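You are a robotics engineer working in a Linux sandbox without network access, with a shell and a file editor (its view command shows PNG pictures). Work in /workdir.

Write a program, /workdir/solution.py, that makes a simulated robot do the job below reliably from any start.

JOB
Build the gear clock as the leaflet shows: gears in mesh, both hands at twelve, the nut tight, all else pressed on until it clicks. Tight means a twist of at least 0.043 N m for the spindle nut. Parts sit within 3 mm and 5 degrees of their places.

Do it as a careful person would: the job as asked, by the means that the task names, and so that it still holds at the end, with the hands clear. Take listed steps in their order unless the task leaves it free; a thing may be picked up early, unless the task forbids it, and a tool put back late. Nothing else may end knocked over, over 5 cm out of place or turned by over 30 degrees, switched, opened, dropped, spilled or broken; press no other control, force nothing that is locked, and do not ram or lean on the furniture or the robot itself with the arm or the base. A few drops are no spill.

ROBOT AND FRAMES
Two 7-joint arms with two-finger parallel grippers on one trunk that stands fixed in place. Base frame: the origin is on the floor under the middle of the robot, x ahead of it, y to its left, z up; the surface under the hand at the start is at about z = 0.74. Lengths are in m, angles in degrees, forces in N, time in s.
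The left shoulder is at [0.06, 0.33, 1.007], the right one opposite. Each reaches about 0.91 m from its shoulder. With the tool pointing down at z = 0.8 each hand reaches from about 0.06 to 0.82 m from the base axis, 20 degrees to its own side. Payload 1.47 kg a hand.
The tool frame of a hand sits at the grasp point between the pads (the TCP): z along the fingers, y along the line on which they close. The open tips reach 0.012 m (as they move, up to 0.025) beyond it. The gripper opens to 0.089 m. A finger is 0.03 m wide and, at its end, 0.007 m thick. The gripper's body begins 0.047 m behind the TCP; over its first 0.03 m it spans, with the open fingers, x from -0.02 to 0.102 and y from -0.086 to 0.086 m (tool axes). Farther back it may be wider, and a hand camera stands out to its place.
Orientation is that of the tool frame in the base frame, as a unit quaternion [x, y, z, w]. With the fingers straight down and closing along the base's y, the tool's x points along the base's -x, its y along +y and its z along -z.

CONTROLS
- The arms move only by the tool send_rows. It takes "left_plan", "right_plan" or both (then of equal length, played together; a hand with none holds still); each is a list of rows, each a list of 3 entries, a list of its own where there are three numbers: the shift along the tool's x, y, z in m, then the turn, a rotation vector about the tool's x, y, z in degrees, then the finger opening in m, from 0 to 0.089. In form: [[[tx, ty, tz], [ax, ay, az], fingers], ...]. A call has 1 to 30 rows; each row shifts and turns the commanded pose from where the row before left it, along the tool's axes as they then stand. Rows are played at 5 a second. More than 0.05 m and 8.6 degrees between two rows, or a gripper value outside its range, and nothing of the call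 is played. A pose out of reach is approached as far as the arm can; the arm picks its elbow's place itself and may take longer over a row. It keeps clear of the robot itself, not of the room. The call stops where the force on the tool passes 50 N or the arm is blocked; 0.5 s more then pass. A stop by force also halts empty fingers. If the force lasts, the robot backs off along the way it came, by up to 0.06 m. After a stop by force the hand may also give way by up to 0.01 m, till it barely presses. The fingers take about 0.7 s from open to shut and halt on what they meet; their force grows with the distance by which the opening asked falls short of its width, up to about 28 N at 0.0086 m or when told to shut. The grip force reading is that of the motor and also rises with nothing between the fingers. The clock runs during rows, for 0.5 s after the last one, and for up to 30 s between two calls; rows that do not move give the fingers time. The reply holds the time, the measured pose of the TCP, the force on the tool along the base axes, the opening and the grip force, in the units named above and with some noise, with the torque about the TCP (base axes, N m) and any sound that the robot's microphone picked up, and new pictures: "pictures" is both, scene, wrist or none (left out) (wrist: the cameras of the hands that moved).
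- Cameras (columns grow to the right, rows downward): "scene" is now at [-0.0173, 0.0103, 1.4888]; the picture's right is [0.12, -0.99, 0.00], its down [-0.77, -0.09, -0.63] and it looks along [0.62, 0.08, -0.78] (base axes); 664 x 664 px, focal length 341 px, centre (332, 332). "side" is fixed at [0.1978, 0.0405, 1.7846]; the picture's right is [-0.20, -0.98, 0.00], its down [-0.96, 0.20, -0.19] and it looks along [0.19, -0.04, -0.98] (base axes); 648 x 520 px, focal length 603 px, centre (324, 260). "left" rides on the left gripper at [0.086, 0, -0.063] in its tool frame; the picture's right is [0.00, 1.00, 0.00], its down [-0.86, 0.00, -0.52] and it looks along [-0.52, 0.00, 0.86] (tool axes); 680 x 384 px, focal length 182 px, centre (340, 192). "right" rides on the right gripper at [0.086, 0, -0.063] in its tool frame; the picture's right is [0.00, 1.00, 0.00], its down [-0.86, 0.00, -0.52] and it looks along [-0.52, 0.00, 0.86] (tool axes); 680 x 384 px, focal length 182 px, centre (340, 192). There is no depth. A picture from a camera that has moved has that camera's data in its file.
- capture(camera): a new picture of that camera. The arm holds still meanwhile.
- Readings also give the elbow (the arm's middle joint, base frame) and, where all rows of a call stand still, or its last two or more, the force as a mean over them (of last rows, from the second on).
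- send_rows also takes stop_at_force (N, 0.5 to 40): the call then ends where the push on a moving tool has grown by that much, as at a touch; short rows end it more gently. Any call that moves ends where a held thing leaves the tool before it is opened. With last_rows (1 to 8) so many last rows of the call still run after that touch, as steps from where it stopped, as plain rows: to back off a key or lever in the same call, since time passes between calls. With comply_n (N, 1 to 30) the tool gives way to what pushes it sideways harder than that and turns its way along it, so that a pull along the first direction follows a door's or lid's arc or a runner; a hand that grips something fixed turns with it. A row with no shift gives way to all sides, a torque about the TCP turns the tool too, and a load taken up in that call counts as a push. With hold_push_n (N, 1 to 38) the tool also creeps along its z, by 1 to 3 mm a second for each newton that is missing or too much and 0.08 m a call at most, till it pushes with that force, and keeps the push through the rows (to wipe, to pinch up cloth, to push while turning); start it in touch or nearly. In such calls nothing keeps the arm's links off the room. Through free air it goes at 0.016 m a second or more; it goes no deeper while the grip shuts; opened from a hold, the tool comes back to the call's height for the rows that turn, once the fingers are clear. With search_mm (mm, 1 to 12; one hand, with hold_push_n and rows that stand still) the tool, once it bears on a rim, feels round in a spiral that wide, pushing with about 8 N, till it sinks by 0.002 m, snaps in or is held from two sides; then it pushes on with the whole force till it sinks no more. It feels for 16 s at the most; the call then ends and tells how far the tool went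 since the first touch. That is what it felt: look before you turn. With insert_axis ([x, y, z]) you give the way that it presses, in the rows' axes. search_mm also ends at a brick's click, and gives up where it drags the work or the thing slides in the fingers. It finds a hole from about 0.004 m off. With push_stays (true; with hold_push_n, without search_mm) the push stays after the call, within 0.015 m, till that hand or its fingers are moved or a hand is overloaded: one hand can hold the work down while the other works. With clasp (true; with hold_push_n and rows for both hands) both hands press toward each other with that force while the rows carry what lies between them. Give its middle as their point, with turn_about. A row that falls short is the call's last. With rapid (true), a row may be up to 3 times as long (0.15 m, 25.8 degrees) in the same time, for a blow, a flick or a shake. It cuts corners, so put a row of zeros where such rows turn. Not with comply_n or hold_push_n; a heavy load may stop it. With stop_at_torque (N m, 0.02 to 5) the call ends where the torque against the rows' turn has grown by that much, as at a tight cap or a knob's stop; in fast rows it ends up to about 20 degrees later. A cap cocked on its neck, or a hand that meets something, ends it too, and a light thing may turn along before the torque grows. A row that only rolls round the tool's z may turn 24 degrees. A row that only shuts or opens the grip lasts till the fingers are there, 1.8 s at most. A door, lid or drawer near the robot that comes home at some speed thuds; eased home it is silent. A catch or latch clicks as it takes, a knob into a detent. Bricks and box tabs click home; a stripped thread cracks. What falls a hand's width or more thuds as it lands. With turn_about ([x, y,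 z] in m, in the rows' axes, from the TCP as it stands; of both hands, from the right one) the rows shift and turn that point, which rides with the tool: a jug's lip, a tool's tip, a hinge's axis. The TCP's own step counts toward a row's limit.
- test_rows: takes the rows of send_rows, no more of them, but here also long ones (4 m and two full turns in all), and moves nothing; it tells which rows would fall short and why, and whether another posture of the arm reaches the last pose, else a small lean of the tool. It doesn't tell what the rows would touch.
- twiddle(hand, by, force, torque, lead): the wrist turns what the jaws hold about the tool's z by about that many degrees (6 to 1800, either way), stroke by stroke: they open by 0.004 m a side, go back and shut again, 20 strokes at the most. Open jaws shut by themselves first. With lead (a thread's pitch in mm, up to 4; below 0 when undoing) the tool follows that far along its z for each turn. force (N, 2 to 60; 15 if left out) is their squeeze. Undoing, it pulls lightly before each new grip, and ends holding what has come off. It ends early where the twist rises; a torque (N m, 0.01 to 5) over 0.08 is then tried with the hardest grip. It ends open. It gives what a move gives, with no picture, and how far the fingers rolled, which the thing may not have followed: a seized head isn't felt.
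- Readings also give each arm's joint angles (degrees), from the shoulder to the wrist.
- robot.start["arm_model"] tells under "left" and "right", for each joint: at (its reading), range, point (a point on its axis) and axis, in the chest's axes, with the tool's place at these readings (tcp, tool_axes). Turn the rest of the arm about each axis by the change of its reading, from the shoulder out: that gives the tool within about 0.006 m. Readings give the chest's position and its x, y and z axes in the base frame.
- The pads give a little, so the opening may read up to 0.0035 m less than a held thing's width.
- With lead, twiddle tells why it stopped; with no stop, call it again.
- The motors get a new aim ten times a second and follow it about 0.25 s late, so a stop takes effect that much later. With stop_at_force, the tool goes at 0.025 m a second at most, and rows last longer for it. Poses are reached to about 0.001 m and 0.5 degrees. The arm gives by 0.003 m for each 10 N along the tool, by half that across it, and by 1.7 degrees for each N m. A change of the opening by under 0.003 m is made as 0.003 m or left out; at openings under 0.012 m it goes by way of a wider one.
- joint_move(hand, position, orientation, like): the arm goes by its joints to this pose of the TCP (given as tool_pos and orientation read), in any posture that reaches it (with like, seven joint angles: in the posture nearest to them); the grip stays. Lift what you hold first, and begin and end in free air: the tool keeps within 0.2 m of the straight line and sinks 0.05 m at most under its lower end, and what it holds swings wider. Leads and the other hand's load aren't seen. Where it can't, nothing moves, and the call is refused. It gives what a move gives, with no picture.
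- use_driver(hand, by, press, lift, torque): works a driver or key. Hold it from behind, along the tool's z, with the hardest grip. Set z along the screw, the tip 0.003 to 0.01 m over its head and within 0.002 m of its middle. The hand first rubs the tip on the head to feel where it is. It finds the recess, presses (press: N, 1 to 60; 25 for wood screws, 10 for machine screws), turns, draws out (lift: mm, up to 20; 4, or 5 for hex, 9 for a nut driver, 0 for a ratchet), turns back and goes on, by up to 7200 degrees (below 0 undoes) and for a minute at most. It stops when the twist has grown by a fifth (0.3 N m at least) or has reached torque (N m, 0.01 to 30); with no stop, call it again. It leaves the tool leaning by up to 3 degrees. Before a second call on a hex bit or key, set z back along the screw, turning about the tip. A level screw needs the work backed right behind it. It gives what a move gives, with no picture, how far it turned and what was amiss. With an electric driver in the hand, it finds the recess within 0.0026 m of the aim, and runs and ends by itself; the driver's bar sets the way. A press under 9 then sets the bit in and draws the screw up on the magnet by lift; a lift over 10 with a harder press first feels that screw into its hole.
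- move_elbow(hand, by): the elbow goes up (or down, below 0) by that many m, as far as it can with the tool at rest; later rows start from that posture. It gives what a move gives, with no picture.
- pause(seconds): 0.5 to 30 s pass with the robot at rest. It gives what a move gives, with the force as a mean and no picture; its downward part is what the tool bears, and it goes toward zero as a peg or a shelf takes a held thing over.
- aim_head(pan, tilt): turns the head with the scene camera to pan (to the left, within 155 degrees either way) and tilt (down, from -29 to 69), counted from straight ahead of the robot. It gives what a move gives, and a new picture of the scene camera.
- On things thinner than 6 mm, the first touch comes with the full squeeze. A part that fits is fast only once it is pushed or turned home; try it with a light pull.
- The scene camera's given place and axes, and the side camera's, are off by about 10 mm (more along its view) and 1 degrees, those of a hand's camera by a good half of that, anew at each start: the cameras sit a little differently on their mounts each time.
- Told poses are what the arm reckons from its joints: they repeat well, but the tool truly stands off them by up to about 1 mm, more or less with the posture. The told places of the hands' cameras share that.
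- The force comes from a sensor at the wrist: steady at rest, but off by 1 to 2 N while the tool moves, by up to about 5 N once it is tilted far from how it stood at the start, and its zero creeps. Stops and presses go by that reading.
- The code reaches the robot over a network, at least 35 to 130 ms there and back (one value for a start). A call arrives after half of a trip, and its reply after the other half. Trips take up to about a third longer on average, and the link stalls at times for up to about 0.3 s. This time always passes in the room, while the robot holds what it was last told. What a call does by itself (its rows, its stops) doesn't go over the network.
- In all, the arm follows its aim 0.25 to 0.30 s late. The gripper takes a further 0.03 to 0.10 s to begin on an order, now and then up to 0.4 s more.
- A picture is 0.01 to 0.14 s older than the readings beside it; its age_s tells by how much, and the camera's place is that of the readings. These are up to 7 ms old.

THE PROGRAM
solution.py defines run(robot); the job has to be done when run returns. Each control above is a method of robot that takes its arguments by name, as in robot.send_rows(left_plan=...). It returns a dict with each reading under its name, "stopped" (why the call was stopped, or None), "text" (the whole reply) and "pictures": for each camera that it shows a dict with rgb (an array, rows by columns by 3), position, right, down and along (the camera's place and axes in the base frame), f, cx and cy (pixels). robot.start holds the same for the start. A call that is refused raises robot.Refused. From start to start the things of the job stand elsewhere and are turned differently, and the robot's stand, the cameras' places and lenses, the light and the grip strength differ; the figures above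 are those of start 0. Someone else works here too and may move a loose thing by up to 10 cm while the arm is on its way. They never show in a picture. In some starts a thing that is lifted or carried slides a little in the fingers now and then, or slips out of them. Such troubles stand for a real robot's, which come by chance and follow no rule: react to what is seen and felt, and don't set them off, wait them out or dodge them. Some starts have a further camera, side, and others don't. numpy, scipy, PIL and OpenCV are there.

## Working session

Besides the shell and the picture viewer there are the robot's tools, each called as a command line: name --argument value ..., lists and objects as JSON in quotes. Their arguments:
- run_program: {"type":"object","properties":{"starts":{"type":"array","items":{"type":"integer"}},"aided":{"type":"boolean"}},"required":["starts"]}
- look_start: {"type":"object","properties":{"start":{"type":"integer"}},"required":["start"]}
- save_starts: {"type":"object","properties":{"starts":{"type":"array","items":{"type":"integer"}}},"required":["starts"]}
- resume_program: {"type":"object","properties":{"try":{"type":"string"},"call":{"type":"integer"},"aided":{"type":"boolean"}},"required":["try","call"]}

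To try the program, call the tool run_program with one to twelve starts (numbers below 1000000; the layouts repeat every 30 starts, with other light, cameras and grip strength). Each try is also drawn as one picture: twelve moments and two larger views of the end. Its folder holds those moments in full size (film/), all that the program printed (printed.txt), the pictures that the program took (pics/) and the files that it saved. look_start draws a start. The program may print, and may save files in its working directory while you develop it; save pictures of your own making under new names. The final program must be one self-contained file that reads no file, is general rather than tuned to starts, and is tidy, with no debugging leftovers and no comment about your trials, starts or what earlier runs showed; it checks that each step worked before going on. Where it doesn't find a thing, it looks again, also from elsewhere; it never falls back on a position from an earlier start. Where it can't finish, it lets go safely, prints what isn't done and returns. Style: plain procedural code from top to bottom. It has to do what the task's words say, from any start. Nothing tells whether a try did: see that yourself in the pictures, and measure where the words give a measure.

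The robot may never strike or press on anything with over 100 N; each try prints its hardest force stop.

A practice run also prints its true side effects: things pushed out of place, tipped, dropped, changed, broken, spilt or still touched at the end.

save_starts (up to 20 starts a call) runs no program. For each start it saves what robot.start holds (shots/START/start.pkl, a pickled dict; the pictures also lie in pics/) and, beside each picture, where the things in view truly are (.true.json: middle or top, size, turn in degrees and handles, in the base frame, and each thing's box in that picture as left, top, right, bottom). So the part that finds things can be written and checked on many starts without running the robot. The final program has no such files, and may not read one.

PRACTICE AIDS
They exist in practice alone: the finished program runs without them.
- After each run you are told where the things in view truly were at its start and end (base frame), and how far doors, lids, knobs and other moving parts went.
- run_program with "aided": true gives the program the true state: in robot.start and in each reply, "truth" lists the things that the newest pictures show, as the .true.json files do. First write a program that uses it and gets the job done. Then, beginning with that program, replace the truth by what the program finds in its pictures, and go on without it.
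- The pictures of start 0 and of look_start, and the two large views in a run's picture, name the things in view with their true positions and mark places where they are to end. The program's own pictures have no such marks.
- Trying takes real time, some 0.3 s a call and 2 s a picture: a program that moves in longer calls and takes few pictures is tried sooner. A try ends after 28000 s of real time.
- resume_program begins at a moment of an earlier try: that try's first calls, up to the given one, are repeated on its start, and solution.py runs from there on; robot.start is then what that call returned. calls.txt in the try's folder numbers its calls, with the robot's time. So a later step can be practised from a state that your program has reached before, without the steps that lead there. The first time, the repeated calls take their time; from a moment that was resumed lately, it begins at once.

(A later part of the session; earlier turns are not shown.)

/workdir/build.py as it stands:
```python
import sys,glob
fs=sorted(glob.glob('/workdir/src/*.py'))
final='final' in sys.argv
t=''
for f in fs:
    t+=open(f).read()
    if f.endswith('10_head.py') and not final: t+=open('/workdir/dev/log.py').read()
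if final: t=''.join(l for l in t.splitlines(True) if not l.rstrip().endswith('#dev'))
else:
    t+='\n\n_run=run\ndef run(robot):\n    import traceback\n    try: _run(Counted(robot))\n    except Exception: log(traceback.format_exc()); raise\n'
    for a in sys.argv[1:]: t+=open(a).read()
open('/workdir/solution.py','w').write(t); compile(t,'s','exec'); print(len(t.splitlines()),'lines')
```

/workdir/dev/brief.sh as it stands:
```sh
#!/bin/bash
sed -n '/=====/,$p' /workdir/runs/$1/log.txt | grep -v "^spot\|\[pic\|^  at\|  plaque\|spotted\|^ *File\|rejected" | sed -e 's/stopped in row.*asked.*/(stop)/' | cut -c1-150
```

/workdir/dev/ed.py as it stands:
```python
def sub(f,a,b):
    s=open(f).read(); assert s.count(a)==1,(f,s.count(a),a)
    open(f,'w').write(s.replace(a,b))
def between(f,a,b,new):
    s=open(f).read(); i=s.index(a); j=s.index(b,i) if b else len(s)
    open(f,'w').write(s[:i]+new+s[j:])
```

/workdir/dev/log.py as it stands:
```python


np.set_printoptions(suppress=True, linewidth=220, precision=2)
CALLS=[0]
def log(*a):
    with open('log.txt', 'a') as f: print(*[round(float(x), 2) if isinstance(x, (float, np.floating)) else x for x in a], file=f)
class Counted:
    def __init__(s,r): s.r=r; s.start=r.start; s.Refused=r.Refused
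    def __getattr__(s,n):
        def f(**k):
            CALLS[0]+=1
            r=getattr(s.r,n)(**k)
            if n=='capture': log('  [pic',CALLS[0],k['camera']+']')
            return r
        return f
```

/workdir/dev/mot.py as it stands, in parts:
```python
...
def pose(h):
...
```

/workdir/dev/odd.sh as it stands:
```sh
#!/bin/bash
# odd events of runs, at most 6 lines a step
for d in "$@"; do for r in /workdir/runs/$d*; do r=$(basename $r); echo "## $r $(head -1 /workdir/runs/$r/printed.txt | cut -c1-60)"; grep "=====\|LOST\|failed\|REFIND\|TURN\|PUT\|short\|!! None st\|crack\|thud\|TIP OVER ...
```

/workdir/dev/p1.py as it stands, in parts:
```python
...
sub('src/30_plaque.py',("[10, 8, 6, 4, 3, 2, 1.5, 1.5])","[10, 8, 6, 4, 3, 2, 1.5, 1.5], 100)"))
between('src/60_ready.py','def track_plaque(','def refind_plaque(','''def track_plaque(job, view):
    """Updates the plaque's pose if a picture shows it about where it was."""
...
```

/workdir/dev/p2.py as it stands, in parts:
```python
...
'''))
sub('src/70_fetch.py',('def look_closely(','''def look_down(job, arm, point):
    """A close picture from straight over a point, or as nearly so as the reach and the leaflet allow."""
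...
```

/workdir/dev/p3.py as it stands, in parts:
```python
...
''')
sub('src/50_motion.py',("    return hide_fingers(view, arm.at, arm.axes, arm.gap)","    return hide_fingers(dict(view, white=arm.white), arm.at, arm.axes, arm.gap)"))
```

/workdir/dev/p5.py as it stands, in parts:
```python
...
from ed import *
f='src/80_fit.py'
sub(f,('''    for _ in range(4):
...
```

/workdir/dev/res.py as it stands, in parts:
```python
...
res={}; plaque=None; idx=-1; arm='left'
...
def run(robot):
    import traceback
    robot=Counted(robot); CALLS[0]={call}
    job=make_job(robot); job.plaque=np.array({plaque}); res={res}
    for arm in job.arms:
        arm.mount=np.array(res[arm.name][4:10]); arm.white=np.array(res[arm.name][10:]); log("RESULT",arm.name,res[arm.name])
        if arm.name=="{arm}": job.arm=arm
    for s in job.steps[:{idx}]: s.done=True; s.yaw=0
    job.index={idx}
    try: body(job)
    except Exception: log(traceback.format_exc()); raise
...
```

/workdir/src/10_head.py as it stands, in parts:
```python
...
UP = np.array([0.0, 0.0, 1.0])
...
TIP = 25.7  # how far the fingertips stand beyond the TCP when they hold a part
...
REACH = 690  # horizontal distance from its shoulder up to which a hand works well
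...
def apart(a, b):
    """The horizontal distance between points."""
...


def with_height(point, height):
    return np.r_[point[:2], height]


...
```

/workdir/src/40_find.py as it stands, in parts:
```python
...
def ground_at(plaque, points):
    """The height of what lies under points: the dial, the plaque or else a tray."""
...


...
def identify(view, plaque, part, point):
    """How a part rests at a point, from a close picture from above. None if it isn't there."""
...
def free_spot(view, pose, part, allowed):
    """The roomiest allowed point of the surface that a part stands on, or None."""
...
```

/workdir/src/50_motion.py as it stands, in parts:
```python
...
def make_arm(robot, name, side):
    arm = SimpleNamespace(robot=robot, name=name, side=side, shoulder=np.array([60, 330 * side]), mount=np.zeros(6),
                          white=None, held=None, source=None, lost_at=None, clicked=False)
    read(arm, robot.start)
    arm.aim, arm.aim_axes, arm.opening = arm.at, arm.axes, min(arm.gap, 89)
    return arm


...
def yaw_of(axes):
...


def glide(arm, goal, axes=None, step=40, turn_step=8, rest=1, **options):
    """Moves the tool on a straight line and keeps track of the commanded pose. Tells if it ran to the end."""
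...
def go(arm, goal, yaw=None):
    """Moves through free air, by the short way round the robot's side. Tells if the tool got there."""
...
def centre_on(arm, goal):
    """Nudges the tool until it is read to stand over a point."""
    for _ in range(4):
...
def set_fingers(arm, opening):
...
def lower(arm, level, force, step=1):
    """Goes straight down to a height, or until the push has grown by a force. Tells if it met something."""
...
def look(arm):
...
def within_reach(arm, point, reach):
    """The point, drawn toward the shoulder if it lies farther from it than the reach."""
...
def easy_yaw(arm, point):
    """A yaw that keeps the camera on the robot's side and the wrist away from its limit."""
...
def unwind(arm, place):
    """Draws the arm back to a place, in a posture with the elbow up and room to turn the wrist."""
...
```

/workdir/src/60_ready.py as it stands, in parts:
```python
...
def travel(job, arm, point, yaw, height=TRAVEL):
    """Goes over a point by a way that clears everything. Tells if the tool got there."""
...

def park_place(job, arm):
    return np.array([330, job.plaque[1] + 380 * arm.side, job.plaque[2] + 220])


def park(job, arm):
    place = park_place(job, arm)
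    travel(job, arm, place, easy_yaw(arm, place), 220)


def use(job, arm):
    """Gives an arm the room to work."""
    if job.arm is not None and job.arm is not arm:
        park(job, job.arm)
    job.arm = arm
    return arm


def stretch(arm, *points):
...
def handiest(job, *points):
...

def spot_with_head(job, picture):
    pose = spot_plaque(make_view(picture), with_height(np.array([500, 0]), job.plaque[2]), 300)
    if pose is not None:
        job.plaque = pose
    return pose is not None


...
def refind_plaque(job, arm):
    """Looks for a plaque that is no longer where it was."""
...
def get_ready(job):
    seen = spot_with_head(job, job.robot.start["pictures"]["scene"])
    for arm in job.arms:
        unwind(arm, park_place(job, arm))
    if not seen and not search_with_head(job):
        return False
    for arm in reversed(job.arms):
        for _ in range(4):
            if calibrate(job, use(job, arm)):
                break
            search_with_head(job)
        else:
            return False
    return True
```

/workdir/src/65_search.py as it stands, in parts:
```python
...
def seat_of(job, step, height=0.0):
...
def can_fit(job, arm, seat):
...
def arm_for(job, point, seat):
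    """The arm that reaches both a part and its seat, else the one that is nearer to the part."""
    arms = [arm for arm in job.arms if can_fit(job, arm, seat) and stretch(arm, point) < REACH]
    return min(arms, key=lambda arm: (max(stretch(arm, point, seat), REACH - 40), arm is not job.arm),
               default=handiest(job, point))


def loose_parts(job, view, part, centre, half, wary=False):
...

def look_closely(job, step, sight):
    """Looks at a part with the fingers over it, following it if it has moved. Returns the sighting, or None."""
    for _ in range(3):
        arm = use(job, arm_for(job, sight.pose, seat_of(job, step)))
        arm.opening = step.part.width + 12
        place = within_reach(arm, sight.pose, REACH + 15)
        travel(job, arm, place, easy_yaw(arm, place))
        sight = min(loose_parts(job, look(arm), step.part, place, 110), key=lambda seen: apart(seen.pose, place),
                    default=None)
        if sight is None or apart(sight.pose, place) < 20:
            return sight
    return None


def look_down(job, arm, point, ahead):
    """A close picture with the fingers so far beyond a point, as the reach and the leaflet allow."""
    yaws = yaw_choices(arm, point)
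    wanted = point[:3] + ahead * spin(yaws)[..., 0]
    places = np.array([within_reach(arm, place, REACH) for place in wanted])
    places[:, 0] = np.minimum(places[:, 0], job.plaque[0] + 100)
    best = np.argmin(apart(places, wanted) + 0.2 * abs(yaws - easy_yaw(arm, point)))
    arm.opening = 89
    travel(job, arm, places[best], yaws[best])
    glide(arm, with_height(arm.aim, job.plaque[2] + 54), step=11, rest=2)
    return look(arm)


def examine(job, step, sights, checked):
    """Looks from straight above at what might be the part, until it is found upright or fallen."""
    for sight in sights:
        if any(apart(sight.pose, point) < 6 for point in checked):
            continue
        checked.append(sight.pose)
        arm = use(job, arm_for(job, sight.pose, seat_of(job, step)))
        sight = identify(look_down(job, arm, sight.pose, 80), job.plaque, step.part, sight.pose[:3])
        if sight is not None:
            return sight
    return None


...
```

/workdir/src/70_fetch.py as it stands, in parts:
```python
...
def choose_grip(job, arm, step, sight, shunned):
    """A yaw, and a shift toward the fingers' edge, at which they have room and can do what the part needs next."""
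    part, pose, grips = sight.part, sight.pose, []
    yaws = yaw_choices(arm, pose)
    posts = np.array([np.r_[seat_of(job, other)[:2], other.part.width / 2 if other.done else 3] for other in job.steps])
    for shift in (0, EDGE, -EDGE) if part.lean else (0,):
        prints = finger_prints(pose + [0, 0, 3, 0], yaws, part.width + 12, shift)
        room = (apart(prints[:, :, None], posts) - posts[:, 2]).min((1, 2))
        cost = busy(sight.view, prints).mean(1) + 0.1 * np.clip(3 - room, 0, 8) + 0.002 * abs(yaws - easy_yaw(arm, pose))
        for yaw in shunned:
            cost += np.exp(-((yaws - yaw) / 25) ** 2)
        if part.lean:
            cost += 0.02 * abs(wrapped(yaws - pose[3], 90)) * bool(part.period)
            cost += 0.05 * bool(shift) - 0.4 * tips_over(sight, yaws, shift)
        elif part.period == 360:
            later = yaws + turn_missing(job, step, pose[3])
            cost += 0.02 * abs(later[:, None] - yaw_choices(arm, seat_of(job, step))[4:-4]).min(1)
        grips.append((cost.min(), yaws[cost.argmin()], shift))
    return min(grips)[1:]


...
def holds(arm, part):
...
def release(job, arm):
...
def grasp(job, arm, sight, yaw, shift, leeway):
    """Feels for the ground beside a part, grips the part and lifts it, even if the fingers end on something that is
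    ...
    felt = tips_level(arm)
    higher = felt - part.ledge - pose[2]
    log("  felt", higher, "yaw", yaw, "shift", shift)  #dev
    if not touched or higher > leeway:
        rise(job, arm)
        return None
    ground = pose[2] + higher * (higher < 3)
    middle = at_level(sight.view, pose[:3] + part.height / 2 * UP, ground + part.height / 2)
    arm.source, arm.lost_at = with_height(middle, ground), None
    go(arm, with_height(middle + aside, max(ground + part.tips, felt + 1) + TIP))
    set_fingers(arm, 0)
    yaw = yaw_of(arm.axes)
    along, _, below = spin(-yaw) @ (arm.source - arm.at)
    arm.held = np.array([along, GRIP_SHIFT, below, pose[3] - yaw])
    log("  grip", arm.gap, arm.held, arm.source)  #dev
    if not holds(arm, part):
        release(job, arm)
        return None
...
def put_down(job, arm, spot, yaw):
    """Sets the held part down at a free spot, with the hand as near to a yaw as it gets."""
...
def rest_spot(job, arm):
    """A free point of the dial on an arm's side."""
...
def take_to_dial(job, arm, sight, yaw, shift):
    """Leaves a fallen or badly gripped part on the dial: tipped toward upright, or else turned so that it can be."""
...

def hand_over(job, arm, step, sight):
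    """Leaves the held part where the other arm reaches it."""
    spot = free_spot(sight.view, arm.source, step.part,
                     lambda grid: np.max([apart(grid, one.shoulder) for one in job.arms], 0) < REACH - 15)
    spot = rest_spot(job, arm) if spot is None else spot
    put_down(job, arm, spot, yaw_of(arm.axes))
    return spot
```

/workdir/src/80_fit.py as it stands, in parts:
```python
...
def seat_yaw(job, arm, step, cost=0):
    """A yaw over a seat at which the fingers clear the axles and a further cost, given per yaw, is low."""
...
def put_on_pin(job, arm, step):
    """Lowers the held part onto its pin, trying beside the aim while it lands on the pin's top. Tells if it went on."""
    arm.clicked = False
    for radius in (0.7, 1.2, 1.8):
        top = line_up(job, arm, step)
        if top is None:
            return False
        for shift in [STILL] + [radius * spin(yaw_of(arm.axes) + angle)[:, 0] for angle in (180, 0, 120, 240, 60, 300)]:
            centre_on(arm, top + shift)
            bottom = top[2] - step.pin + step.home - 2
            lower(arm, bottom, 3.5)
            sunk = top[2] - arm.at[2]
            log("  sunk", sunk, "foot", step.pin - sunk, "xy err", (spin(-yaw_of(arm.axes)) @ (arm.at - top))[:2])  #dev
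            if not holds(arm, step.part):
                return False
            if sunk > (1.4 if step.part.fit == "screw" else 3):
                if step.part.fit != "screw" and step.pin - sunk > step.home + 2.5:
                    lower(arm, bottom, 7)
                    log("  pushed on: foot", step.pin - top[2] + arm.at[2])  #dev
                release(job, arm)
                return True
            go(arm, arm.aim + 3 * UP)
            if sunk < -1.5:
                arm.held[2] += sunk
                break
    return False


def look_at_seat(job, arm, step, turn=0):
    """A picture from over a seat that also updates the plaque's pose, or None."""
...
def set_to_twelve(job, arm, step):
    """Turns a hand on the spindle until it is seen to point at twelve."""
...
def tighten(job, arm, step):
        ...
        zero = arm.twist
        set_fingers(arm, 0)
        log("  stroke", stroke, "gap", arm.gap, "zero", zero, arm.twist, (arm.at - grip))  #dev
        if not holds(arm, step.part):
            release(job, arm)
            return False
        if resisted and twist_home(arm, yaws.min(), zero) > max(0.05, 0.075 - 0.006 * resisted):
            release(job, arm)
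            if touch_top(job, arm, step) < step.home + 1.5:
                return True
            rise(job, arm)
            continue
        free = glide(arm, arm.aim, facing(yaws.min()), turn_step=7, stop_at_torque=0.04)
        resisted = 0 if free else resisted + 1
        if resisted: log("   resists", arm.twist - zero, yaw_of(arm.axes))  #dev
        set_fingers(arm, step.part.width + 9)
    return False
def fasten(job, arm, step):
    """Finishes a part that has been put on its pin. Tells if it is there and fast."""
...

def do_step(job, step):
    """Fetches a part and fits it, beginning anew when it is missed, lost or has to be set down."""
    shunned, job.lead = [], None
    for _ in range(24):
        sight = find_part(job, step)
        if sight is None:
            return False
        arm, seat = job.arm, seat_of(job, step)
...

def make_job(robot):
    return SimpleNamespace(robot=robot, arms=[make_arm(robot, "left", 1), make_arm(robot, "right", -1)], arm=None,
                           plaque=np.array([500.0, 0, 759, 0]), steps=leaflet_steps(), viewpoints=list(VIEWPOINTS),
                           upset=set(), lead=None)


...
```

View /workdir/dev/a.png

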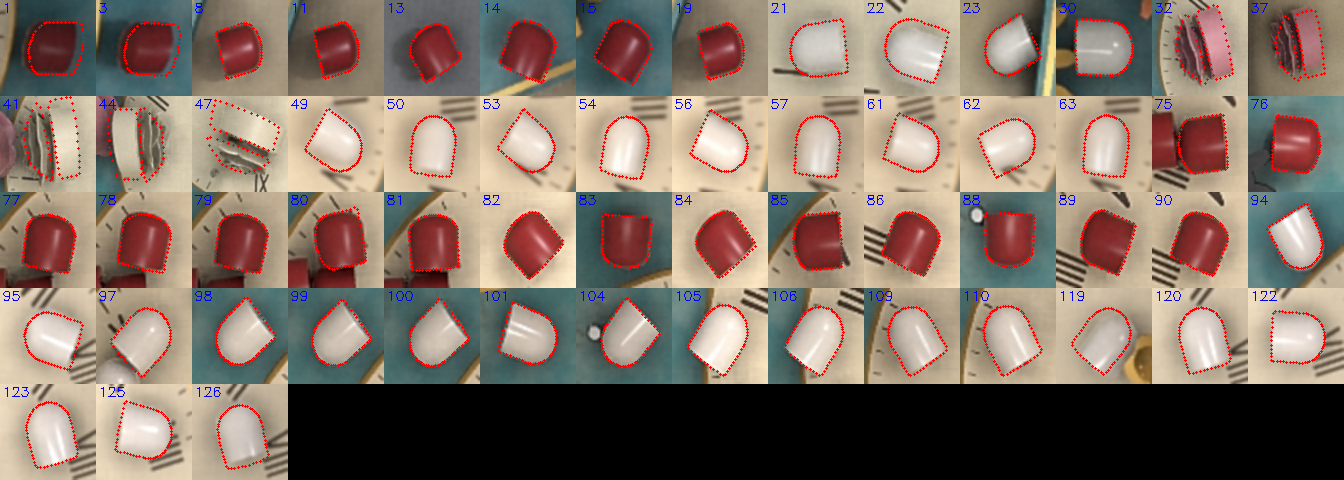

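```bash
cd /workdir && cat > /tmp/e2.py <<'E'
import sys; sys.path.insert(0,'/workdir/dev')
from ed import *
f='src/50_motion.py'
sub(f,'''                          white=None, held=None, source=None, lost_at=None, clicked=False)''',
'''                          white=None, park=None, held=None, source=None, lost_at=None, clicked=False)''')
f='src/60_ready.py'
between(f,'def park_place(','def use(','''def park(job, arm):
    travel(job, arm, arm.park, easy_yaw(arm, arm.park), 220)


''')
sub(f,'''def spot_with_head(job, picture):''','''def reaches(job, arm, points, reach=REACH):
    """Tells if points lie within an arm's reach and clear of the other arm's parking place."""
    other = next(one for one in job.arms if one is not arm)
    return (apart(points, arm.shoulder) < reach) & (apart(points, other.park) > 200)


def spot_with_head(job, picture):''')
sub(f,'''        unwind(arm, park_place(job, arm))
''','''        arm.park = np.array([350, job.plaque[1] + 470 * arm.side, job.plaque[2] + 220])
        unwind(arm, arm.park)
''')
f='src/65_search.py'
sub(f,'''    arms = [arm for arm in job.arms if can_fit(job, arm, seat) and stretch(arm, point) < REACH]''',
'''    arms = [arm for arm in job.arms if can_fit(job, arm, seat) and reaches(job, arm, point)]''')
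between(f,'def look_closely(','def look_down(','''def look_closely(job, step, sight):
    """Looks at a part with the fingers over it, following it if it has moved and turning the hand if it shows poorly.

    Returns the sighting, or None.
    """
    for turn in (0, 40, 80):
        arm = use(job, arm_for(job, sight.pose, seat_of(job, step)))
        arm.opening = step.part.width + 12
        place = within_reach(arm, sight.pose, REACH + 15)
        travel(job, arm, place, arm.side * min(120, abs(easy_yaw(arm, place)) + turn))
        sights = loose_parts(job, look(arm), step.part, place, 110)
        near = [seen for seen in sights if apart(seen.pose, place) < 20]
        if near and near[0].score > step.part.least + 0.1 * (turn < 80):
            return near[0]
        if sights and turn == 40:
            sight = min(sights, key=lambda seen: apart(seen.pose, place))
        log("  look again", turn)  #dev
    return None


''')
between(f,'def examine(',None,'''def examine(job, step, points, checked):
    """Looks from straight above at points where the part may be, until it is found upright or fallen."""
    for point in points:
        if any(apart(point, other) < 6 for other in checked):
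            continue
        checked.append(point)
        arm = use(job, arm_for(job, point, seat_of(job, step)))
        sight = identify(look_down(job, arm, point, 80), job.plaque, step.part, point[:3])
        if sight is not None:
            return sight
    return None


def search_near(job, step, point, checked):
    """Searches around a point for a part that may have fallen."""
    for ahead in (45, -20):
        view = look_down(job, use(job, arm_for(job, point, seat_of(job, step))), point, ahead)
        sights = loose_parts(job, view, step.part, point, 110, True)
        sights.sort(key=lambda seen: apart(seen.pose, point) - 200 * seen.score)
        sight = examine(job, step, [seen.pose for seen in sights[:3]], checked)
        if sight is not None:
            return sight
    return None


def search(job, step, wary, checked):
    """Searches from one viewpoint after another; when wary, also for a fallen part."""
    seat = seat_of(job, step)
    for viewpoint in list(job.viewpoints):
        place = job.plaque[:3] + [*viewpoint, 0]
        arm = use(job, handiest(job, place))
        arm.opening = 89
        log("  survey", viewpoint, arm.name, "WARY" * wary)  #dev
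        travel(job, arm, within_reach(arm, place, 660), easy_yaw(arm, place), 140)
        sights = [seen for seen in loose_parts(job, look(arm), step.part, arm.at, 150, wary)
                  if all(apart(seen.pose, point) > 6 for point in checked)][:4]
        if wary:
            sight = examine(job, step, [seen.pose for seen in sights], checked)
        else:
            sights.sort(key=lambda seen: not can_fit(job, arm_for(job, seen.pose, seat), seat))
            sight = next(filter(None, (look_closely(job, step, seen) for seen in sights)), None)
        if sight is not None:
            job.viewpoints.sort(key=lambda other: other != viewpoint)
            return sight
    return None


def find_part(job, step, left_at, lost_at, duds):
    """Looks where the part was left or lost, then everywhere: warily first if one of its kind may have fallen.

    duds: places where what was taken for it could not be picked up.
    """
    checked, wary, lead = list(duds), step.name in job.upset, left_at if lost_at is None else lost_at
    return (left_at is not None and examine(job, step, [left_at], checked)
            or lead is not None and search_near(job, step, lead, checked)
            or search(job, step, wary, checked) or search(job, step, not wary, list(duds)) or None)
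''')
f='src/70_fetch.py'
sub(f,'''        for yaw in shunned:
''','''        cost += (ground_at(job.plaque, prints) > pose[2] + 5).any(1)
        for yaw in shunned:
''')
between(f,'def hand_over(',None,'''def hand_over(job, arm, step, sight):
    """Leaves the held part where the other arm reaches it."""
    spot = free_spot(sight.view, arm.source, step.part,
                     lambda grid: np.all([reaches(job, one, grid, REACH - 15) for one in job.arms], 0))
    spot = rest_spot(job, arm) if spot is None else spot
    put_down(job, arm, spot, yaw_of(arm.axes))
    return spot
''')
f='src/80_fit.py'
sub(f,'''            centre_on(arm, top + shift)
            bottom = top[2] - step.pin + step.home - 2
''','''            centre_on(arm, top + shift)
            bottom, zero = top[2] - step.pin + step.home - 2, arm.force[2]
''')
sub(f,'''            if sunk > (1.4 if step.part.fit == "screw" else 3):
                if step.part.fit != "screw" and step.pin - sunk > step.home + 2.5:
                    lower(arm, bottom, 7)
                    log("  pushed on: foot", step.pin - top[2] + arm.at[2])  #dev
                release(job, arm)
                return True
            go(arm, arm.aim + 3 * UP)
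''','''            on_pin = sunk > (1.2 if step.part.fit == "screw" else 3)
            if not on_pin:
                glide(arm, arm.aim + 4 * UP, step=2, rest=3)
                on_pin = zero - arm.force[2] > 4
                log("  pull", zero - arm.force[2])  #dev
            elif step.part.fit != "screw" and step.pin - sunk > step.home + 2.5:
                lower(arm, bottom, 7)
                log("  pushed on: foot", step.pin - top[2] + arm.at[2])  #dev
            if on_pin:
                release(job, arm)
                return True
''')
between(f,'def do_step(','def make_job(','''def bring_within_reach(job):
    """Draws the plaque nearer by an axle or the bare spindle while a seat that is still to fill lies too far off."""
    for _ in range(3):
        waiting = [step for step in job.steps if not step.done]
        seat = max((seat_of(job, step) for step in waiting), key=lambda point: stretch(handiest(job, point), point))
        excess = stretch(handiest(job, seat), seat) - REACH
        if excess < 5:
            return
        posts = [step for step in job.steps if step.name == "cap" or step.name == "hour hand" and not step.done]
        post = min(posts, key=lambda step: (min(stretch(arm, seat_of(job, step)) for arm in job.arms) > REACH + 10,
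                                            apart(seat_of(job, step), seat)))
        arm = use(job, handiest(job, seat_of(job, post)))
        if look_at_seat(job, arm, post) is None:
            return
        grip = seat_of(job, post, 16 + TIP)
        arm.opening = 26
        log("DRAW plaque", post.spot, excess)  #dev
        if travel(job, arm, grip, seat_yaw(job, arm, post)) and not lower(arm, grip[2], 4, 2):
            set_fingers(arm, 0)
            glide(arm, arm.aim - [min(45, 1.3 * excess + 15), 0, 0], step=4, stop_at_force=25)
            log("  drawn", arm.gap, arm.force, arm.stopped)  #dev
        release(job, arm)
        refind_plaque(job, arm)


def do_step(job, step):
    """Fetches a part and fits it, beginning anew when it is missed, lost or has to be set down."""
    shunned, duds, left_at, lost_at = [], [], None, None
    for _ in range(24):
        bring_within_reach(job)
        sight = find_part(job, step, left_at, lost_at, duds)
        if sight is None and not duds:
            return False
        if sight is None:
            duds = []
            continue
        arm, seat = job.arm, seat_of(job, step)
        arm.lost_at = None
        yaw, shift = choose_grip(job, arm, step, sight, shunned[-2:])
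        higher = grasp(job, arm, sight, yaw, shift, 3 + 4 * min(len(shunned), 3))
        shunned = shunned + [yaw] if higher is None else []
        if higher is None:
            log("GRASP failed")  #dev
            left_at = sight.pose if len(shunned) > 1 else None
            if len(shunned) > 5:
                shunned, duds = [], duds + [sight.pose]
        elif sight.part.lean or higher > 3:
            left_at = take_to_dial(job, arm, sight, yaw, shift)
        elif not can_fit(job, arm, seat):
            left_at = hand_over(job, arm, step, sight)
        elif put_on_pin(job, arm, step):
            if fasten(job, arm, step):
                return step.part.period != 360 or set_to_twelve(job, arm, step)
            log("FASTEN failed")  #dev
            left_at, arm.lost_at = None, seat
        elif holds(arm, step.part):
            left_at = arm.source
            put_down(job, arm, left_at, yaw)
        else:
            log("LOST", arm.gap, arm.lost_at)  #dev
            left_at, arm.lost_at = None, arm.at if arm.lost_at is None else arm.lost_at
            release(job, arm)
        lost_at = arm.lost_at
        if lost_at is not None or sight.part.lean:
            job.upset.add(step.name)
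    return False


''')
sub(f,'upset=set(), lead=None)','upset=set())')
sub('src/70_fetch.py','''    arm.source, arm.lost_at = with_height(middle, ground), None
''','''    arm.source = with_height(middle, ground)
''')
sub('dev/res.py','''        if arm.name=="{arm}": job.arm=arm
''','''        if arm.name=="{arm}": job.arm=arm
        arm.park=np.array([350,job.plaque[1]+470*arm.side,job.plaque[2]+220])
''')
E
python3 /tmp/e2.py && python3 dev/res.py 024_start24 1139; sed -i 's/TIP OVER/TIP OVER\\|DRAW\\|look again/' dev/odd.sh
```

```text
1582 lines
step 16 left [673.31, 116.63, 758.46, 273.23]
```

resume_program --try "024_start24" --call 1139

```text
start 24: the program ran to its end; ended at 2114 s after 185 calls; force stops 0; side effects: none; picture: runs/026_start24/film.png
truly, at the start (base frame, m): clock plaque middle [0.617, 0.102, 0.764], turned -90.0 degrees; brass gear middle [0.507, 0.321, 0.752], turned 27.0 degrees; silver gear middle [0.498, 0.4, 0.752], turned -8.0 degrees; copper gear middle [0.579, 0.409, 0.752], turned 13.0 degrees; black gear middle [0.589, 0.328, 0.752], turned -15.0 degrees; red axle cap middle [0.476, 0.468, 0.752], turned -85.0 degrees; red axle cap middle [0.522, 0.473, 0.752], turned -85.0 degrees; red axle cap middle [0.567, 0.477, 0.752], turned -85.0 degrees; red axle cap middle [0.613, 0.481, 0.752], turned -85.0 degrees; hour pearl middle [0.507, -0.089, 0.753], turned -94.0 degrees; hour pearl middle [0.504, -0.141, 0.753], turned -94.0 degrees; hour pearl middle [0.5, -0.193, 0.753], turned -94.0 degrees; hour pearl middle [0.497, -0.245, 0.753], turned -94.0 degrees; cream rose stud middle [0.557, -0.146, 0.756], turned -94.0 degrees; pink rose stud middle [0.549, -0.262, 0.756], turned -94.0 degrees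; brown rose stud middle [0.561, -0.088, 0.756], turned -94.0 degrees
truly, at the end (base frame, m): clock plaque middle [0.625, 0.111, 0.764], turned -108.0 degrees; brass gear middle [0.648, 0.06, 0.766], turned -22.0 degrees; silver gear middle [0.622, 0.027, 0.766], turned -54.0 degrees; copper gear middle [0.587, 0.042, 0.766], turned -53.0 degrees; black gear middle [0.586, 0.079, 0.766], turned -51.0 degrees; red axle cap middle [0.586, 0.079, 0.779], turned -148.0 degrees; red axle cap middle [0.622, 0.027, 0.779], turned -138.0 degrees; red axle cap middle [0.648, 0.059, 0.78], turned -140.0 degrees; red axle cap middle [0.587, 0.042, 0.779], turned -131.0 degrees; hour pearl middle [0.691, 0.151, 0.768], turned -81.0 degrees; hour pearl middle [0.632, 0.121, 0.768], turned -98.0 degrees; hour pearl middle [0.602, 0.18, 0.768], turned -89.0 degrees; hour pearl middle [0.661, 0.21, 0.768], turned -83.0 degrees; cream rose stud middle [0.686, 0.093, 0.768], turned -89.0 degrees; pink rose stud middle [0.647, -0.004, 0.768], turned -26.0 degrees; brown rose stud middle [0.539, 0.032, 0.768], turned -82.0 degrees
```

```bash
cd /workdir && dev/brief.sh 026_start24 | head -50
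```

```text
===== pink rose call 1139
DRAW plaque [ 77.3 -14. ] 53.88
  drawn 12.7 [3.  0.5 1.1] None
REFIND plaque
DRAW plaque [80.6  23.95] 16.32
  drawn 12.7 [ 3.  -0.4  0.9] None
REFIND plaque
  survey (0, 270) left 
  survey (0, -270) right 
  felt 5.02 yaw -26.28 shift 0
GRASP failed
  survey (0, -270) right 
  felt -0.41 yaw -82.23 shift 0
  grip 27.6 [ -0.71   0.6  -32.72  81.97] [ 550.56 -263.26  745.28]
  held [ -0.25   0.38 -32.72  81.97] change [ 0.46 -0.22  0.   -0.  ] score 0.54
  sunk 0.19 foot 5.31 xy err [0.66 0.44]
  pull 0.2
  sunk 0.09 foot 5.41 xy err [-0.22  0.24]
  pull -0.2
  sunk 4.49 foot 1.01 xy err [1.16 0.05]
  touch: foot 1.12 gap 0.0 False
   !! snap None
  pressed [-2.  -1.9 15.3] foot -0.68 True
===== brown rose call 1222
  survey (0, -270) right 
  felt 0.62 yaw -14.41 shift 0
  grip 29.3 [ -0.22   0.6  -32.2   14.48] [562.27 -89.2  745.5 ]
  held [ -0.29   0.32 -32.2   14.48] change [-0.07 -0.28  0.    0.  ] score 0.37
  sunk 2.32 foot 3.18 xy err [-0.19  0.77]
  pull 0.6
  sunk 4.32 foot 1.18 xy err [-0.27  0.37]
  touch: foot 0.89 gap 0.0 False
   !! snap None
  pressed [-2.1 -2.7 15.1] foot -0.41 True
===== teal rose call 1266
  survey (0, -270) right 
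  felt 0.59 yaw -41.87 shift 0
  grip 27.2 [  0.24   0.6  -32.2   41.84] [ 554.34 -205.3   745.6 ]
  held [  0.11   0.42 -32.2   41.84] change [-0.13 -0.18  0.    0.  ] score 0.48
  sunk 2.7 foot 2.8 xy err [0.68 0.78]
  pull -0.1
  sunk -0.3 foot 5.8 xy err [-0.42  0.08]
  pull -0.4
  sunk 0.7 foot 4.8 xy err [1.18 1.18]
  pull -0.1
  sunk 3.5 foot 2.0 xy err [0.38 0.58]
  touch: foot -0.07 gap 0.0 False
   !! snap None
  pressed [-3.  -3.4 15.9] foot -1.27 True
```

```bash
cd /workdir && sed -i 's/on_pin = zero - arm.force\[2\] > 4/on_pin = zero - arm.force[2] > 2.2/' src/80_fit.py && cat > dev/b5.py <<'E'
def body(job):
    step=job.steps[job.index]; log('===== nut'); do_step(job,step)
E
python3 dev/res.py 024_start13 1911 dev/b5.py && sed -i 's/sunk > (1.2 if/sunk > (4 if/' solution.py
```

```text
1582 lines
step 14 right [603.3, -20.64, 757.37, 271.1]
```

resume_program --try "024_start13" --call 1911

```text
start 13: the program ran to its end; ended at 3493 s after 199 calls; force stops 1, the hardest at 50 N; side effects: clock nut is still touched; picture: runs/027_start13/film.png
truly, at the start (base frame, m): clock plaque middle [0.601, -0.024, 0.764], turned -88.0 degrees; brass gear middle [0.518, 0.177, 0.752], turned 22.0 degrees; silver gear middle [0.516, 0.257, 0.752], turned -13.0 degrees; copper gear middle [0.598, 0.259, 0.752], turned 8.0 degrees; black gear middle [0.6, 0.177, 0.752], turned -20.0 degrees; red axle cap middle [0.5, 0.327, 0.752], turned -90.0 degrees; red axle cap middle [0.546, 0.327, 0.752], turned -90.0 degrees; red axle cap middle [0.592, 0.327, 0.752], turned -90.0 degrees; red axle cap middle [0.638, 0.327, 0.752], turned -90.0 degrees; hour pearl middle [0.525, -0.234, 0.753], turned -99.0 degrees; hour pearl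 middle [0.517, -0.286, 0.753], turned -99.0 degrees; hour pearl middle [0.508, -0.337, 0.753], turned -99.0 degrees; hour pearl middle [0.499, -0.388, 0.753], turned -99.0 degrees; cream rose stud middle [0.569, -0.296, 0.756], turned -99.0 degrees; pink rose stud middle [0.55, -0.411, 0.756], turned -99.0 degrees; brown rose stud middle [0.579, -0.239, 0.756], turned -99.0 degrees
truly, at the end (base frame, m): clock plaque middle [0.602, -0.019, 0.764], turned -88.0 degrees; brass gear middle [0.642, -0.06, 0.766], turned 5.0 degrees; silver gear middle [0.629, -0.099, 0.766], turned -45.0 degrees; copper gear middle [0.59, -0.097, 0.766], turned 3.0 degrees; black gear middle [0.577, -0.063, 0.766], turned -42.0 degrees; red axle cap middle [0.641, -0.06, 0.779], turned -105.0 degrees; red axle cap middle [0.628, -0.099, 0.779], turned -3.0 degrees; red axle cap middle [0.59, -0.097, 0.78], turned 25.0 degrees; red axle cap middle [0.577, -0.063, 0.779], turned -34.0 degrees; hour pearl middle [0.606, -0.008, 0.768], turned -30.0 degrees; hour pearl middle [0.558, 0.038, 0.768], turned -60.0 degrees; hour pearl middle [0.603, 0.086, 0.768], turned -31.0 degrees; hour pearl middle [0.652, 0.04, 0.768], turned 125.0 degrees; cream rose stud middle [0.569, -0.296, 0.756], turned -99.0 degrees; pink rose stud middle [0.55, -0.411, 0.756], turned -99.0 degrees; brown rose stud middle [0.579, -0.239, 0.756], turned -99.0 degrees
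```

```bash
cd /workdir && dev/brief.sh 027_start13 | awk '/stroke/{n++; if(n%5)next} {print}' | head -60
```

```text
===== nut
  survey (0, 270) left 
  survey (0, -270) right 
  felt 0.13 yaw -43.96 shift 0
  grip 13.6 [  0.21   0.6  -28.2   43.79] [ 628.54 -359.37  744.8 ]
  held [ -0.46   0.41 -28.2   43.79] change [-0.67 -0.19  0.   -0.  ] score 0.67
  sunk 1.6 foot 28.4 xy err [ 0.44 -0.23]
  pull 0.1
  sunk 1.6 foot 28.4 xy err [-0.35 -0.31]
  pull -0.4
  sunk -0.6 foot 30.6 xy err [ 1.19 -0.65]
  pull 0.3
  sunk 1.6 foot 28.4 xy err [-0.53  0.37]
  pull 5.5
  touch: foot 28.49 gap 0.0 False
  stroke 4 gap 13.6 zero 0.05 0.04 [ 0.17  0.04 -0.03]
  stroke 9 gap 13.6 zero 0.04 0.05 [0.51 0.21 0.2 ]
   !! None (stop)
   resists 0.01 -40.39
   twists [0.01 0.   0.01 0.01 0.   0.01 0.01 0.   0.01] 13.6
  stroke 14 gap 13.6 zero 0.05 0.04 [ 0.32  0.02 -0.66]
   !! None (stop)
   resists 0.0 -71.45
   twists [0.04 0.06 0.07 0.05 0.06 0.11 0.08 0.1 ] 13.6
  touch: foot 24.18 gap 0.0 False
```

```bash
cd /workdir && sed -i 's/if touch_top(job, arm, step) < step.home + 1.5:/if touch_top(job, arm, step) < step.home + 2.2:/' src/80_fit.py && python3 build.py
```

```text
1566 lines
```

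run_program --starts '[8,11,13,24,18,16]'

```text
start 8: the program ran to its end; ended at 1481 s after 918 calls; force stops 0; side effects: none; picture: runs/028_start8/film.png
truly, at the start (base frame, m): clock plaque middle [0.553, 0.064, 0.764], turned -88.0 degrees; brass gear middle [0.413, 0.279, 0.752], turned 20.0 degrees; silver gear middle [0.415, 0.358, 0.752], turned -15.0 degrees; copper gear middle [0.496, 0.357, 0.752], turned 6.0 degrees; black gear middle [0.495, 0.275, 0.752], turned -22.0 degrees; red axle cap middle [0.401, 0.429, 0.752], turned -92.0 degrees; red axle cap middle [0.447, 0.427, 0.752], turned -92.0 degrees; red axle cap middle [0.493, 0.425, 0.752], turned -92.0 degrees; red axle cap middle [0.539, 0.423, 0.752], turned -92.0 degrees; hour pearl middle [0.402, -0.145, 0.753], turned -90.0 degrees; hour pearl middle [0.402, -0.197, 0.753], turned -90.0 degrees; hour pearl middle [0.402, -0.249, 0.753], turned -90.0 degrees; hour pearl middle [0.402, -0.301, 0.753], turned -90.0 degrees; cream rose stud middle [0.456, -0.199, 0.756], turned -90.0 degrees; pink rose stud middle [0.456, -0.315, 0.756], turned -90.0 degrees; brown rose stud middle [0.456, -0.141, 0.756], turned -90.0 degrees
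truly, at the end (base frame, m): clock plaque middle [0.491, 0.043, 0.764], turned -85.0 degrees; brass gear middle [0.533, 0.005, 0.766], turned -14.0 degrees; silver gear middle [0.521, -0.035, 0.766], turned -74.0 degrees; copper gear middle [0.483, -0.035, 0.766], turned -19.0 degrees; black gear middle [0.468, -0.002, 0.766], turned -77.0 degrees; red axle cap middle [0.484, -0.035, 0.779], turned -148.0 degrees; red axle cap middle [0.468, -0.002, 0.78], turned -144.0 degrees; red axle cap middle [0.522, -0.035, 0.779], turned -142.0 degrees; red axle cap middle [0.532, 0.005, 0.779], turned -131.0 degrees; hour pearl middle [0.487, 0.148, 0.768], turned 19.0 degrees; hour pearl middle [0.537, 0.105, 0.768], turned -69.0 degrees; hour pearl middle [0.494, 0.055, 0.768], turned -60.0 degrees; hour pearl middle [0.444, 0.098, 0.768], turned -40.0 degrees; cream rose stud middle [0.554, 0.05, 0.768], turned -66.0 degrees; pink rose stud middle [0.556, -0.054, 0.768], turned -6.0 degrees; brown rose stud middle [0.443, -0.063, 0.768], turned -82.0 degrees
The clock is built.

start 11: the program ran to its end; ended at 1107 s after 734 calls; force stops 0; side effects: none; picture: runs/028_start11/film.png
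truly, at the start (base frame, m): clock plaque middle [0.59, 0.063, 0.764], turned 163.0 degrees; brass gear middle [0.503, 0.268, 0.752], turned 30.0 degrees; silver gear middle [0.49, 0.347, 0.752], turned -5.0 degrees; copper gear middle [0.571, 0.36, 0.752], turned 16.0 degrees; black gear middle [0.584, 0.28, 0.752], turned -12.0 degrees; red axle cap middle [0.464, 0.414, 0.752], turned -82.0 degrees; red axle cap middle [0.51, 0.42, 0.752], turned -82.0 degrees; red axle cap middle [0.555, 0.427, 0.752], turned -82.0 degrees; red axle cap middle [0.601, 0.433, 0.752], turned -82.0 degrees; hour pearl middle [0.472, -0.17, 0.753], turned -76.0 degrees; hour pearl middle [0.484, -0.221, 0.753], turned -76.0 degrees; hour pearl middle [0.496, -0.271, 0.753], turned -76.0 degrees; hour pearl middle [0.509, -0.322, 0.753], turned -76.0 degrees; cream rose stud middle [0.537, -0.21, 0.756], turned -76.0 degrees; pink rose stud middle [0.564, -0.323, 0.756], turned -76.0 degrees; brown rose stud middle [0.523, -0.153, 0.756], turned -76.0 degrees
truly, at the end (base frame, m): clock plaque middle [0.568, 0.064, 0.764], turned 160.0 degrees; brass gear middle [0.515, 0.042, 0.766], turned 8.0 degrees; silver gear middle [0.484, 0.069, 0.766], turned -65.0 degrees; copper gear middle [0.5, 0.104, 0.766], turned -26.0 degrees; black gear middle [0.537, 0.103, 0.766], turned -20.0 degrees; red axle cap middle [0.537, 0.103, 0.78], turned -128.0 degrees; red axle cap middle [0.5, 0.104, 0.779], turned -133.0 degrees; red axle cap middle [0.484, 0.069, 0.779], turned -127.0 degrees; red axle cap middle [0.515, 0.043, 0.779], turned -125.0 degrees; hour pearl middle [0.605, -0.004, 0.768], turned -55.0 degrees; hour pearl middle [0.577, 0.056, 0.768], turned -71.0 degrees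; hour pearl middle [0.637, 0.084, 0.768], turned -60.0 degrees; hour pearl middle [0.665, 0.024, 0.768], turned -59.0 degrees; cream rose stud middle [0.537, -0.21, 0.756], turned -76.0 degrees; pink rose stud middle [0.564, -0.323, 0.756], turned -76.0 degrees; brown rose stud middle [0.523, -0.153, 0.756], turned -76.0 degrees
Not done: hour hand, minute hand, nut, cream rose, pink rose, brown rose, teal rose

start 13: the program ran to its end; ended at 1586 s after 981 calls; force stops 0; side effects: none; picture: runs/028_start13/film.png
truly, at the start (base frame, m): clock plaque middle [0.601, -0.024, 0.764], turned -88.0 degrees; brass gear middle [0.518, 0.177, 0.752], turned 22.0 degrees; silver gear middle [0.516, 0.257, 0.752], turned -13.0 degrees; copper gear middle [0.598, 0.259, 0.752], turned 8.0 degrees; black gear middle [0.6, 0.177, 0.752], turned -20.0 degrees; red axle cap middle [0.5, 0.327, 0.752], turned -90.0 degrees; red axle cap middle [0.546, 0.327, 0.752], turned -90.0 degrees; red axle cap middle [0.592, 0.327, 0.752], turned -90.0 degrees; red axle cap middle [0.638, 0.327, 0.752], turned -90.0 degrees; hour pearl middle [0.525, -0.234, 0.753], turned -99.0 degrees; hour pearl middle [0.517, -0.286, 0.753], turned -99.0 degrees; hour pearl middle [0.508, -0.337, 0.753], turned -99.0 degrees; hour pearl middle [0.499, -0.388, 0.753], turned -99.0 degrees; cream rose stud middle [0.569, -0.296, 0.756], turned -99.0 degrees; pink rose stud middle [0.55, -0.411, 0.756], turned -99.0 degrees; brown rose stud middle [0.579, -0.239, 0.756], turned -99.0 degrees
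truly, at the end (base frame, m): clock plaque middle [0.601, -0.023, 0.764], turned -88.0 degrees; brass gear middle [0.641, -0.064, 0.766], turned 7.0 degrees; silver gear middle [0.629, -0.103, 0.766], turned -13.0 degrees; copper gear middle [0.59, -0.101, 0.766], turned -20.0 degrees; black gear middle [0.577, -0.068, 0.766], turned -45.0 degrees; red axle cap middle [0.628, -0.103, 0.779], turned -109.0 degrees; red axle cap middle [0.577, -0.067, 0.779], turned -124.0 degrees; red axle cap middle [0.591, -0.101, 0.78], turned -129.0 degrees; red axle cap middle [0.641, -0.064, 0.78], turned -94.0 degrees; hour pearl middle [0.65, 0.037, 0.768], turned -103.0 degrees; hour pearl middle [0.605, -0.012, 0.768], turned -74.0 degrees; hour pearl middle [0.556, 0.033, 0.768], turned -60.0 degrees; hour pearl middle [0.601, 0.082, 0.768], turned -52.0 degrees; cream rose stud middle [0.665, -0.02, 0.768], turned -77.0 degrees; pink rose stud middle [0.662, -0.123, 0.768], turned -18.0 degrees; brown rose stud middle [0.549, -0.127, 0.768], turned -81.0 degrees
The clock is built.

start 24: the program ran to its end; ended at 2099 s after 1321 calls; force stops 0; side effects: none; picture: runs/028_start24/film.png
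truly, at the start (base frame, m): clock plaque middle [0.617, 0.102, 0.764], turned -90.0 degrees; brass gear middle [0.507, 0.321, 0.752], turned 27.0 degrees; silver gear middle [0.498, 0.4, 0.752], turned -8.0 degrees; copper gear middle [0.579, 0.409, 0.752], turned 13.0 degrees; black gear middle [0.589, 0.328, 0.752], turned -15.0 degrees; red axle cap middle [0.476, 0.468, 0.752], turned -85.0 degrees; red axle cap middle [0.522, 0.473, 0.752], turned -85.0 degrees; red axle cap middle [0.567, 0.477, 0.752], turned -85.0 degrees; red axle cap middle [0.613, 0.481, 0.752], turned -85.0 degrees; hour pearl middle [0.507, -0.089, 0.753], turned -94.0 degrees; hour pearl middle [0.504, -0.141, 0.753], turned -94.0 degrees; hour pearl middle [0.5, -0.193, 0.753], turned -94.0 degrees; hour pearl middle [0.497, -0.245, 0.753], turned -94.0 degrees; cream rose stud middle [0.557, -0.146, 0.756], turned -94.0 degrees; pink rose stud middle [0.549, -0.262, 0.756], turned -94.0 degrees; brown rose stud middle [0.561, -0.088, 0.756], turned -94.0 degrees
truly, at the end (base frame, m): clock plaque middle [0.601, 0.1, 0.764], turned -95.0 degrees; brass gear middle [0.635, 0.055, 0.766], turned -5.0 degrees; silver gear middle [0.618, 0.018, 0.766], turned -50.0 degrees; copper gear middle [0.58, 0.024, 0.766], turned -31.0 degrees; black gear middle [0.571, 0.06, 0.766], turned -45.0 degrees; red axle cap middle [0.618, 0.018, 0.779], turned -134.0 degrees; red axle cap middle [0.58, 0.024, 0.779], turned -128.0 degrees; red axle cap middle [0.571, 0.059, 0.78], turned -128.0 degrees; red axle cap middle [0.635, 0.055, 0.779], turned -125.0 degrees; hour pearl middle [0.563, 0.162, 0.768], turned -71.0 degrees; hour pearl middle [0.657, 0.153, 0.768], turned -66.0 degrees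; hour pearl middle [0.606, 0.111, 0.768], turned -79.0 degrees; hour pearl middle [0.614, 0.204, 0.768], turned -70.0 degrees; cream rose stud middle [0.664, 0.096, 0.768], turned -77.0 degrees; pink rose stud middle [0.648, -0.007, 0.768], turned -24.0 degrees; brown rose stud middle [0.536, 0.004, 0.768], turned -86.0 degrees
The clock is built.

start 18: the program ran to its end; ended at 1399 s after 936 calls; force stops 0; side effects: none; picture: runs/028_start18/film.png
truly, at the start (base frame, m): clock plaque middle [0.579, -0.022, 0.764], turned -169.0 degrees; brass gear middle [0.516, 0.219, 0.752], turned 24.0 degrees; silver gear middle [0.512, 0.299, 0.752], turned -11.0 degrees; copper gear middle [0.593, 0.304, 0.752], turned 10.0 degrees; black gear middle [0.598, 0.222, 0.752], turned -18.0 degrees; red axle cap middle [0.493, 0.368, 0.752], turned -88.0 degrees; red axle cap middle [0.539, 0.37, 0.752], turned -88.0 degrees; red axle cap middle [0.584, 0.372, 0.752], turned -88.0 degrees; red axle cap middle [0.63, 0.373, 0.752], turned -88.0 degrees; hour pearl middle [0.502, -0.195, 0.753], turned -90.0 degrees; hour pearl middle [0.502, -0.247, 0.753], turned -90.0 degrees; hour pearl middle [0.502, -0.299, 0.753], turned -90.0 degrees; hour pearl middle [0.502, -0.351, 0.753], turned -90.0 degrees; cream rose stud middle [0.556, -0.249, 0.756], turned -90.0 degrees; pink rose stud middle [0.556, -0.365, 0.756], turned -90.0 degrees; brown rose stud middle [0.556, -0.191, 0.756], turned -90.0 degrees
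truly, at the end (base frame, m): clock plaque middle [0.552, -0.027, 0.764], turned -170.0 degrees; brass gear middle [0.517, -0.071, 0.766], turned -22.0 degrees; silver gear middle [0.477, -0.065, 0.766], turned -42.0 degrees; copper gear middle [0.473, -0.027, 0.766], turned -16.0 degrees; black gear middle [0.504, -0.008, 0.766], turned -26.0 degrees; red axle cap middle [0.505, -0.008, 0.779], turned -142.0 degrees; red axle cap middle [0.473, -0.026, 0.779], turned -131.0 degrees; red axle cap middle [0.476, -0.065, 0.78], turned -138.0 degrees; red axle cap middle [0.517, -0.071, 0.779], turned -132.0 degrees; hour pearl middle [0.656, -0.012, 0.768], turned -81.0 degrees; hour pearl middle [0.618, -0.067, 0.768], turned -66.0 degrees; hour pearl middle [0.563, -0.029, 0.768], turned -60.0 degrees; hour pearl middle [0.601, 0.026, 0.768], turned -47.0 degrees; cream rose stud middle [0.563, -0.089, 0.768], turned -69.0 degrees; pink rose stud middle [0.461, -0.1, 0.768], turned -76.0 degrees; brown rose stud middle [0.441, 0.011, 0.768], turned -69.0 degrees
The clock is built.

start 16: the program ran to its end; ended at 1840 s after 1143 calls; force stops 0; side effects: none; picture: runs/028_start16/film.png
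truly, at the start (base frame, m): clock plaque middle [0.571, -0.087, 0.764], turned -90.0 degrees; brass gear middle [0.464, 0.128, 0.752], turned 23.0 degrees; silver gear middle [0.461, 0.208, 0.752], turned -12.0 degrees; copper gear middle [0.543, 0.211, 0.752], turned 9.0 degrees; black gear middle [0.546, 0.129, 0.752], turned -19.0 degrees; red axle cap middle [0.444, 0.278, 0.752], turned -89.0 degrees; red axle cap middle [0.49, 0.278, 0.752], turned -89.0 degrees; red axle cap middle [0.536, 0.279, 0.752], turned -89.0 degrees; red axle cap middle [0.582, 0.279, 0.752], turned -89.0 degrees; hour pearl middle [0.457, -0.292, 0.753], turned -95.0 degrees; hour pearl middle [0.452, -0.343, 0.753], turned -95.0 degrees; hour pearl middle [0.448, -0.395, 0.753], turned -95.0 degrees; hour pearl middle [0.443, -0.447, 0.753], turned -95.0 degrees; cream rose stud middle [0.506, -0.35, 0.756], turned -95.0 degrees; pink rose stud middle [0.495, -0.466, 0.756], turned -95.0 degrees; brown rose stud middle [0.511, -0.292, 0.756], turned -95.0 degrees
truly, at the end (base frame, m): clock plaque middle [0.569, -0.084, 0.764], turned -89.0 degrees; brass gear middle [0.607, -0.126, 0.766], turned 3.0 degrees; silver gear middle [0.594, -0.165, 0.766], turned -43.0 degrees; copper gear middle [0.556, -0.162, 0.766], turned -24.0 degrees; black gear middle [0.543, -0.128, 0.766], turned -5.0 degrees; red axle cap middle [0.543, -0.128, 0.779], turned -118.0 degrees; red axle cap middle [0.556, -0.162, 0.779], turned -11.0 degrees; red axle cap middle [0.594, -0.164, 0.78], turned -99.0 degrees; red axle cap middle [0.607, -0.126, 0.779], turned -105.0 degrees; hour pearl middle [0.571, 0.021, 0.768], turned -69.0 degrees; hour pearl middle [0.619, -0.026, 0.768], turned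 -58.0 degrees; hour pearl middle [0.573, -0.073, 0.768], turned -55.0 degrees; hour pearl middle [0.525, -0.027, 0.768], turned -42.0 degrees; cream rose stud middle [0.632, -0.082, 0.768], turned -80.0 degrees; pink rose stud middle [0.627, -0.185, 0.768], turned -57.0 degrees; brown rose stud middle [0.514, -0.187, 0.768], turned -69.0 degrees
The clock is built.
```

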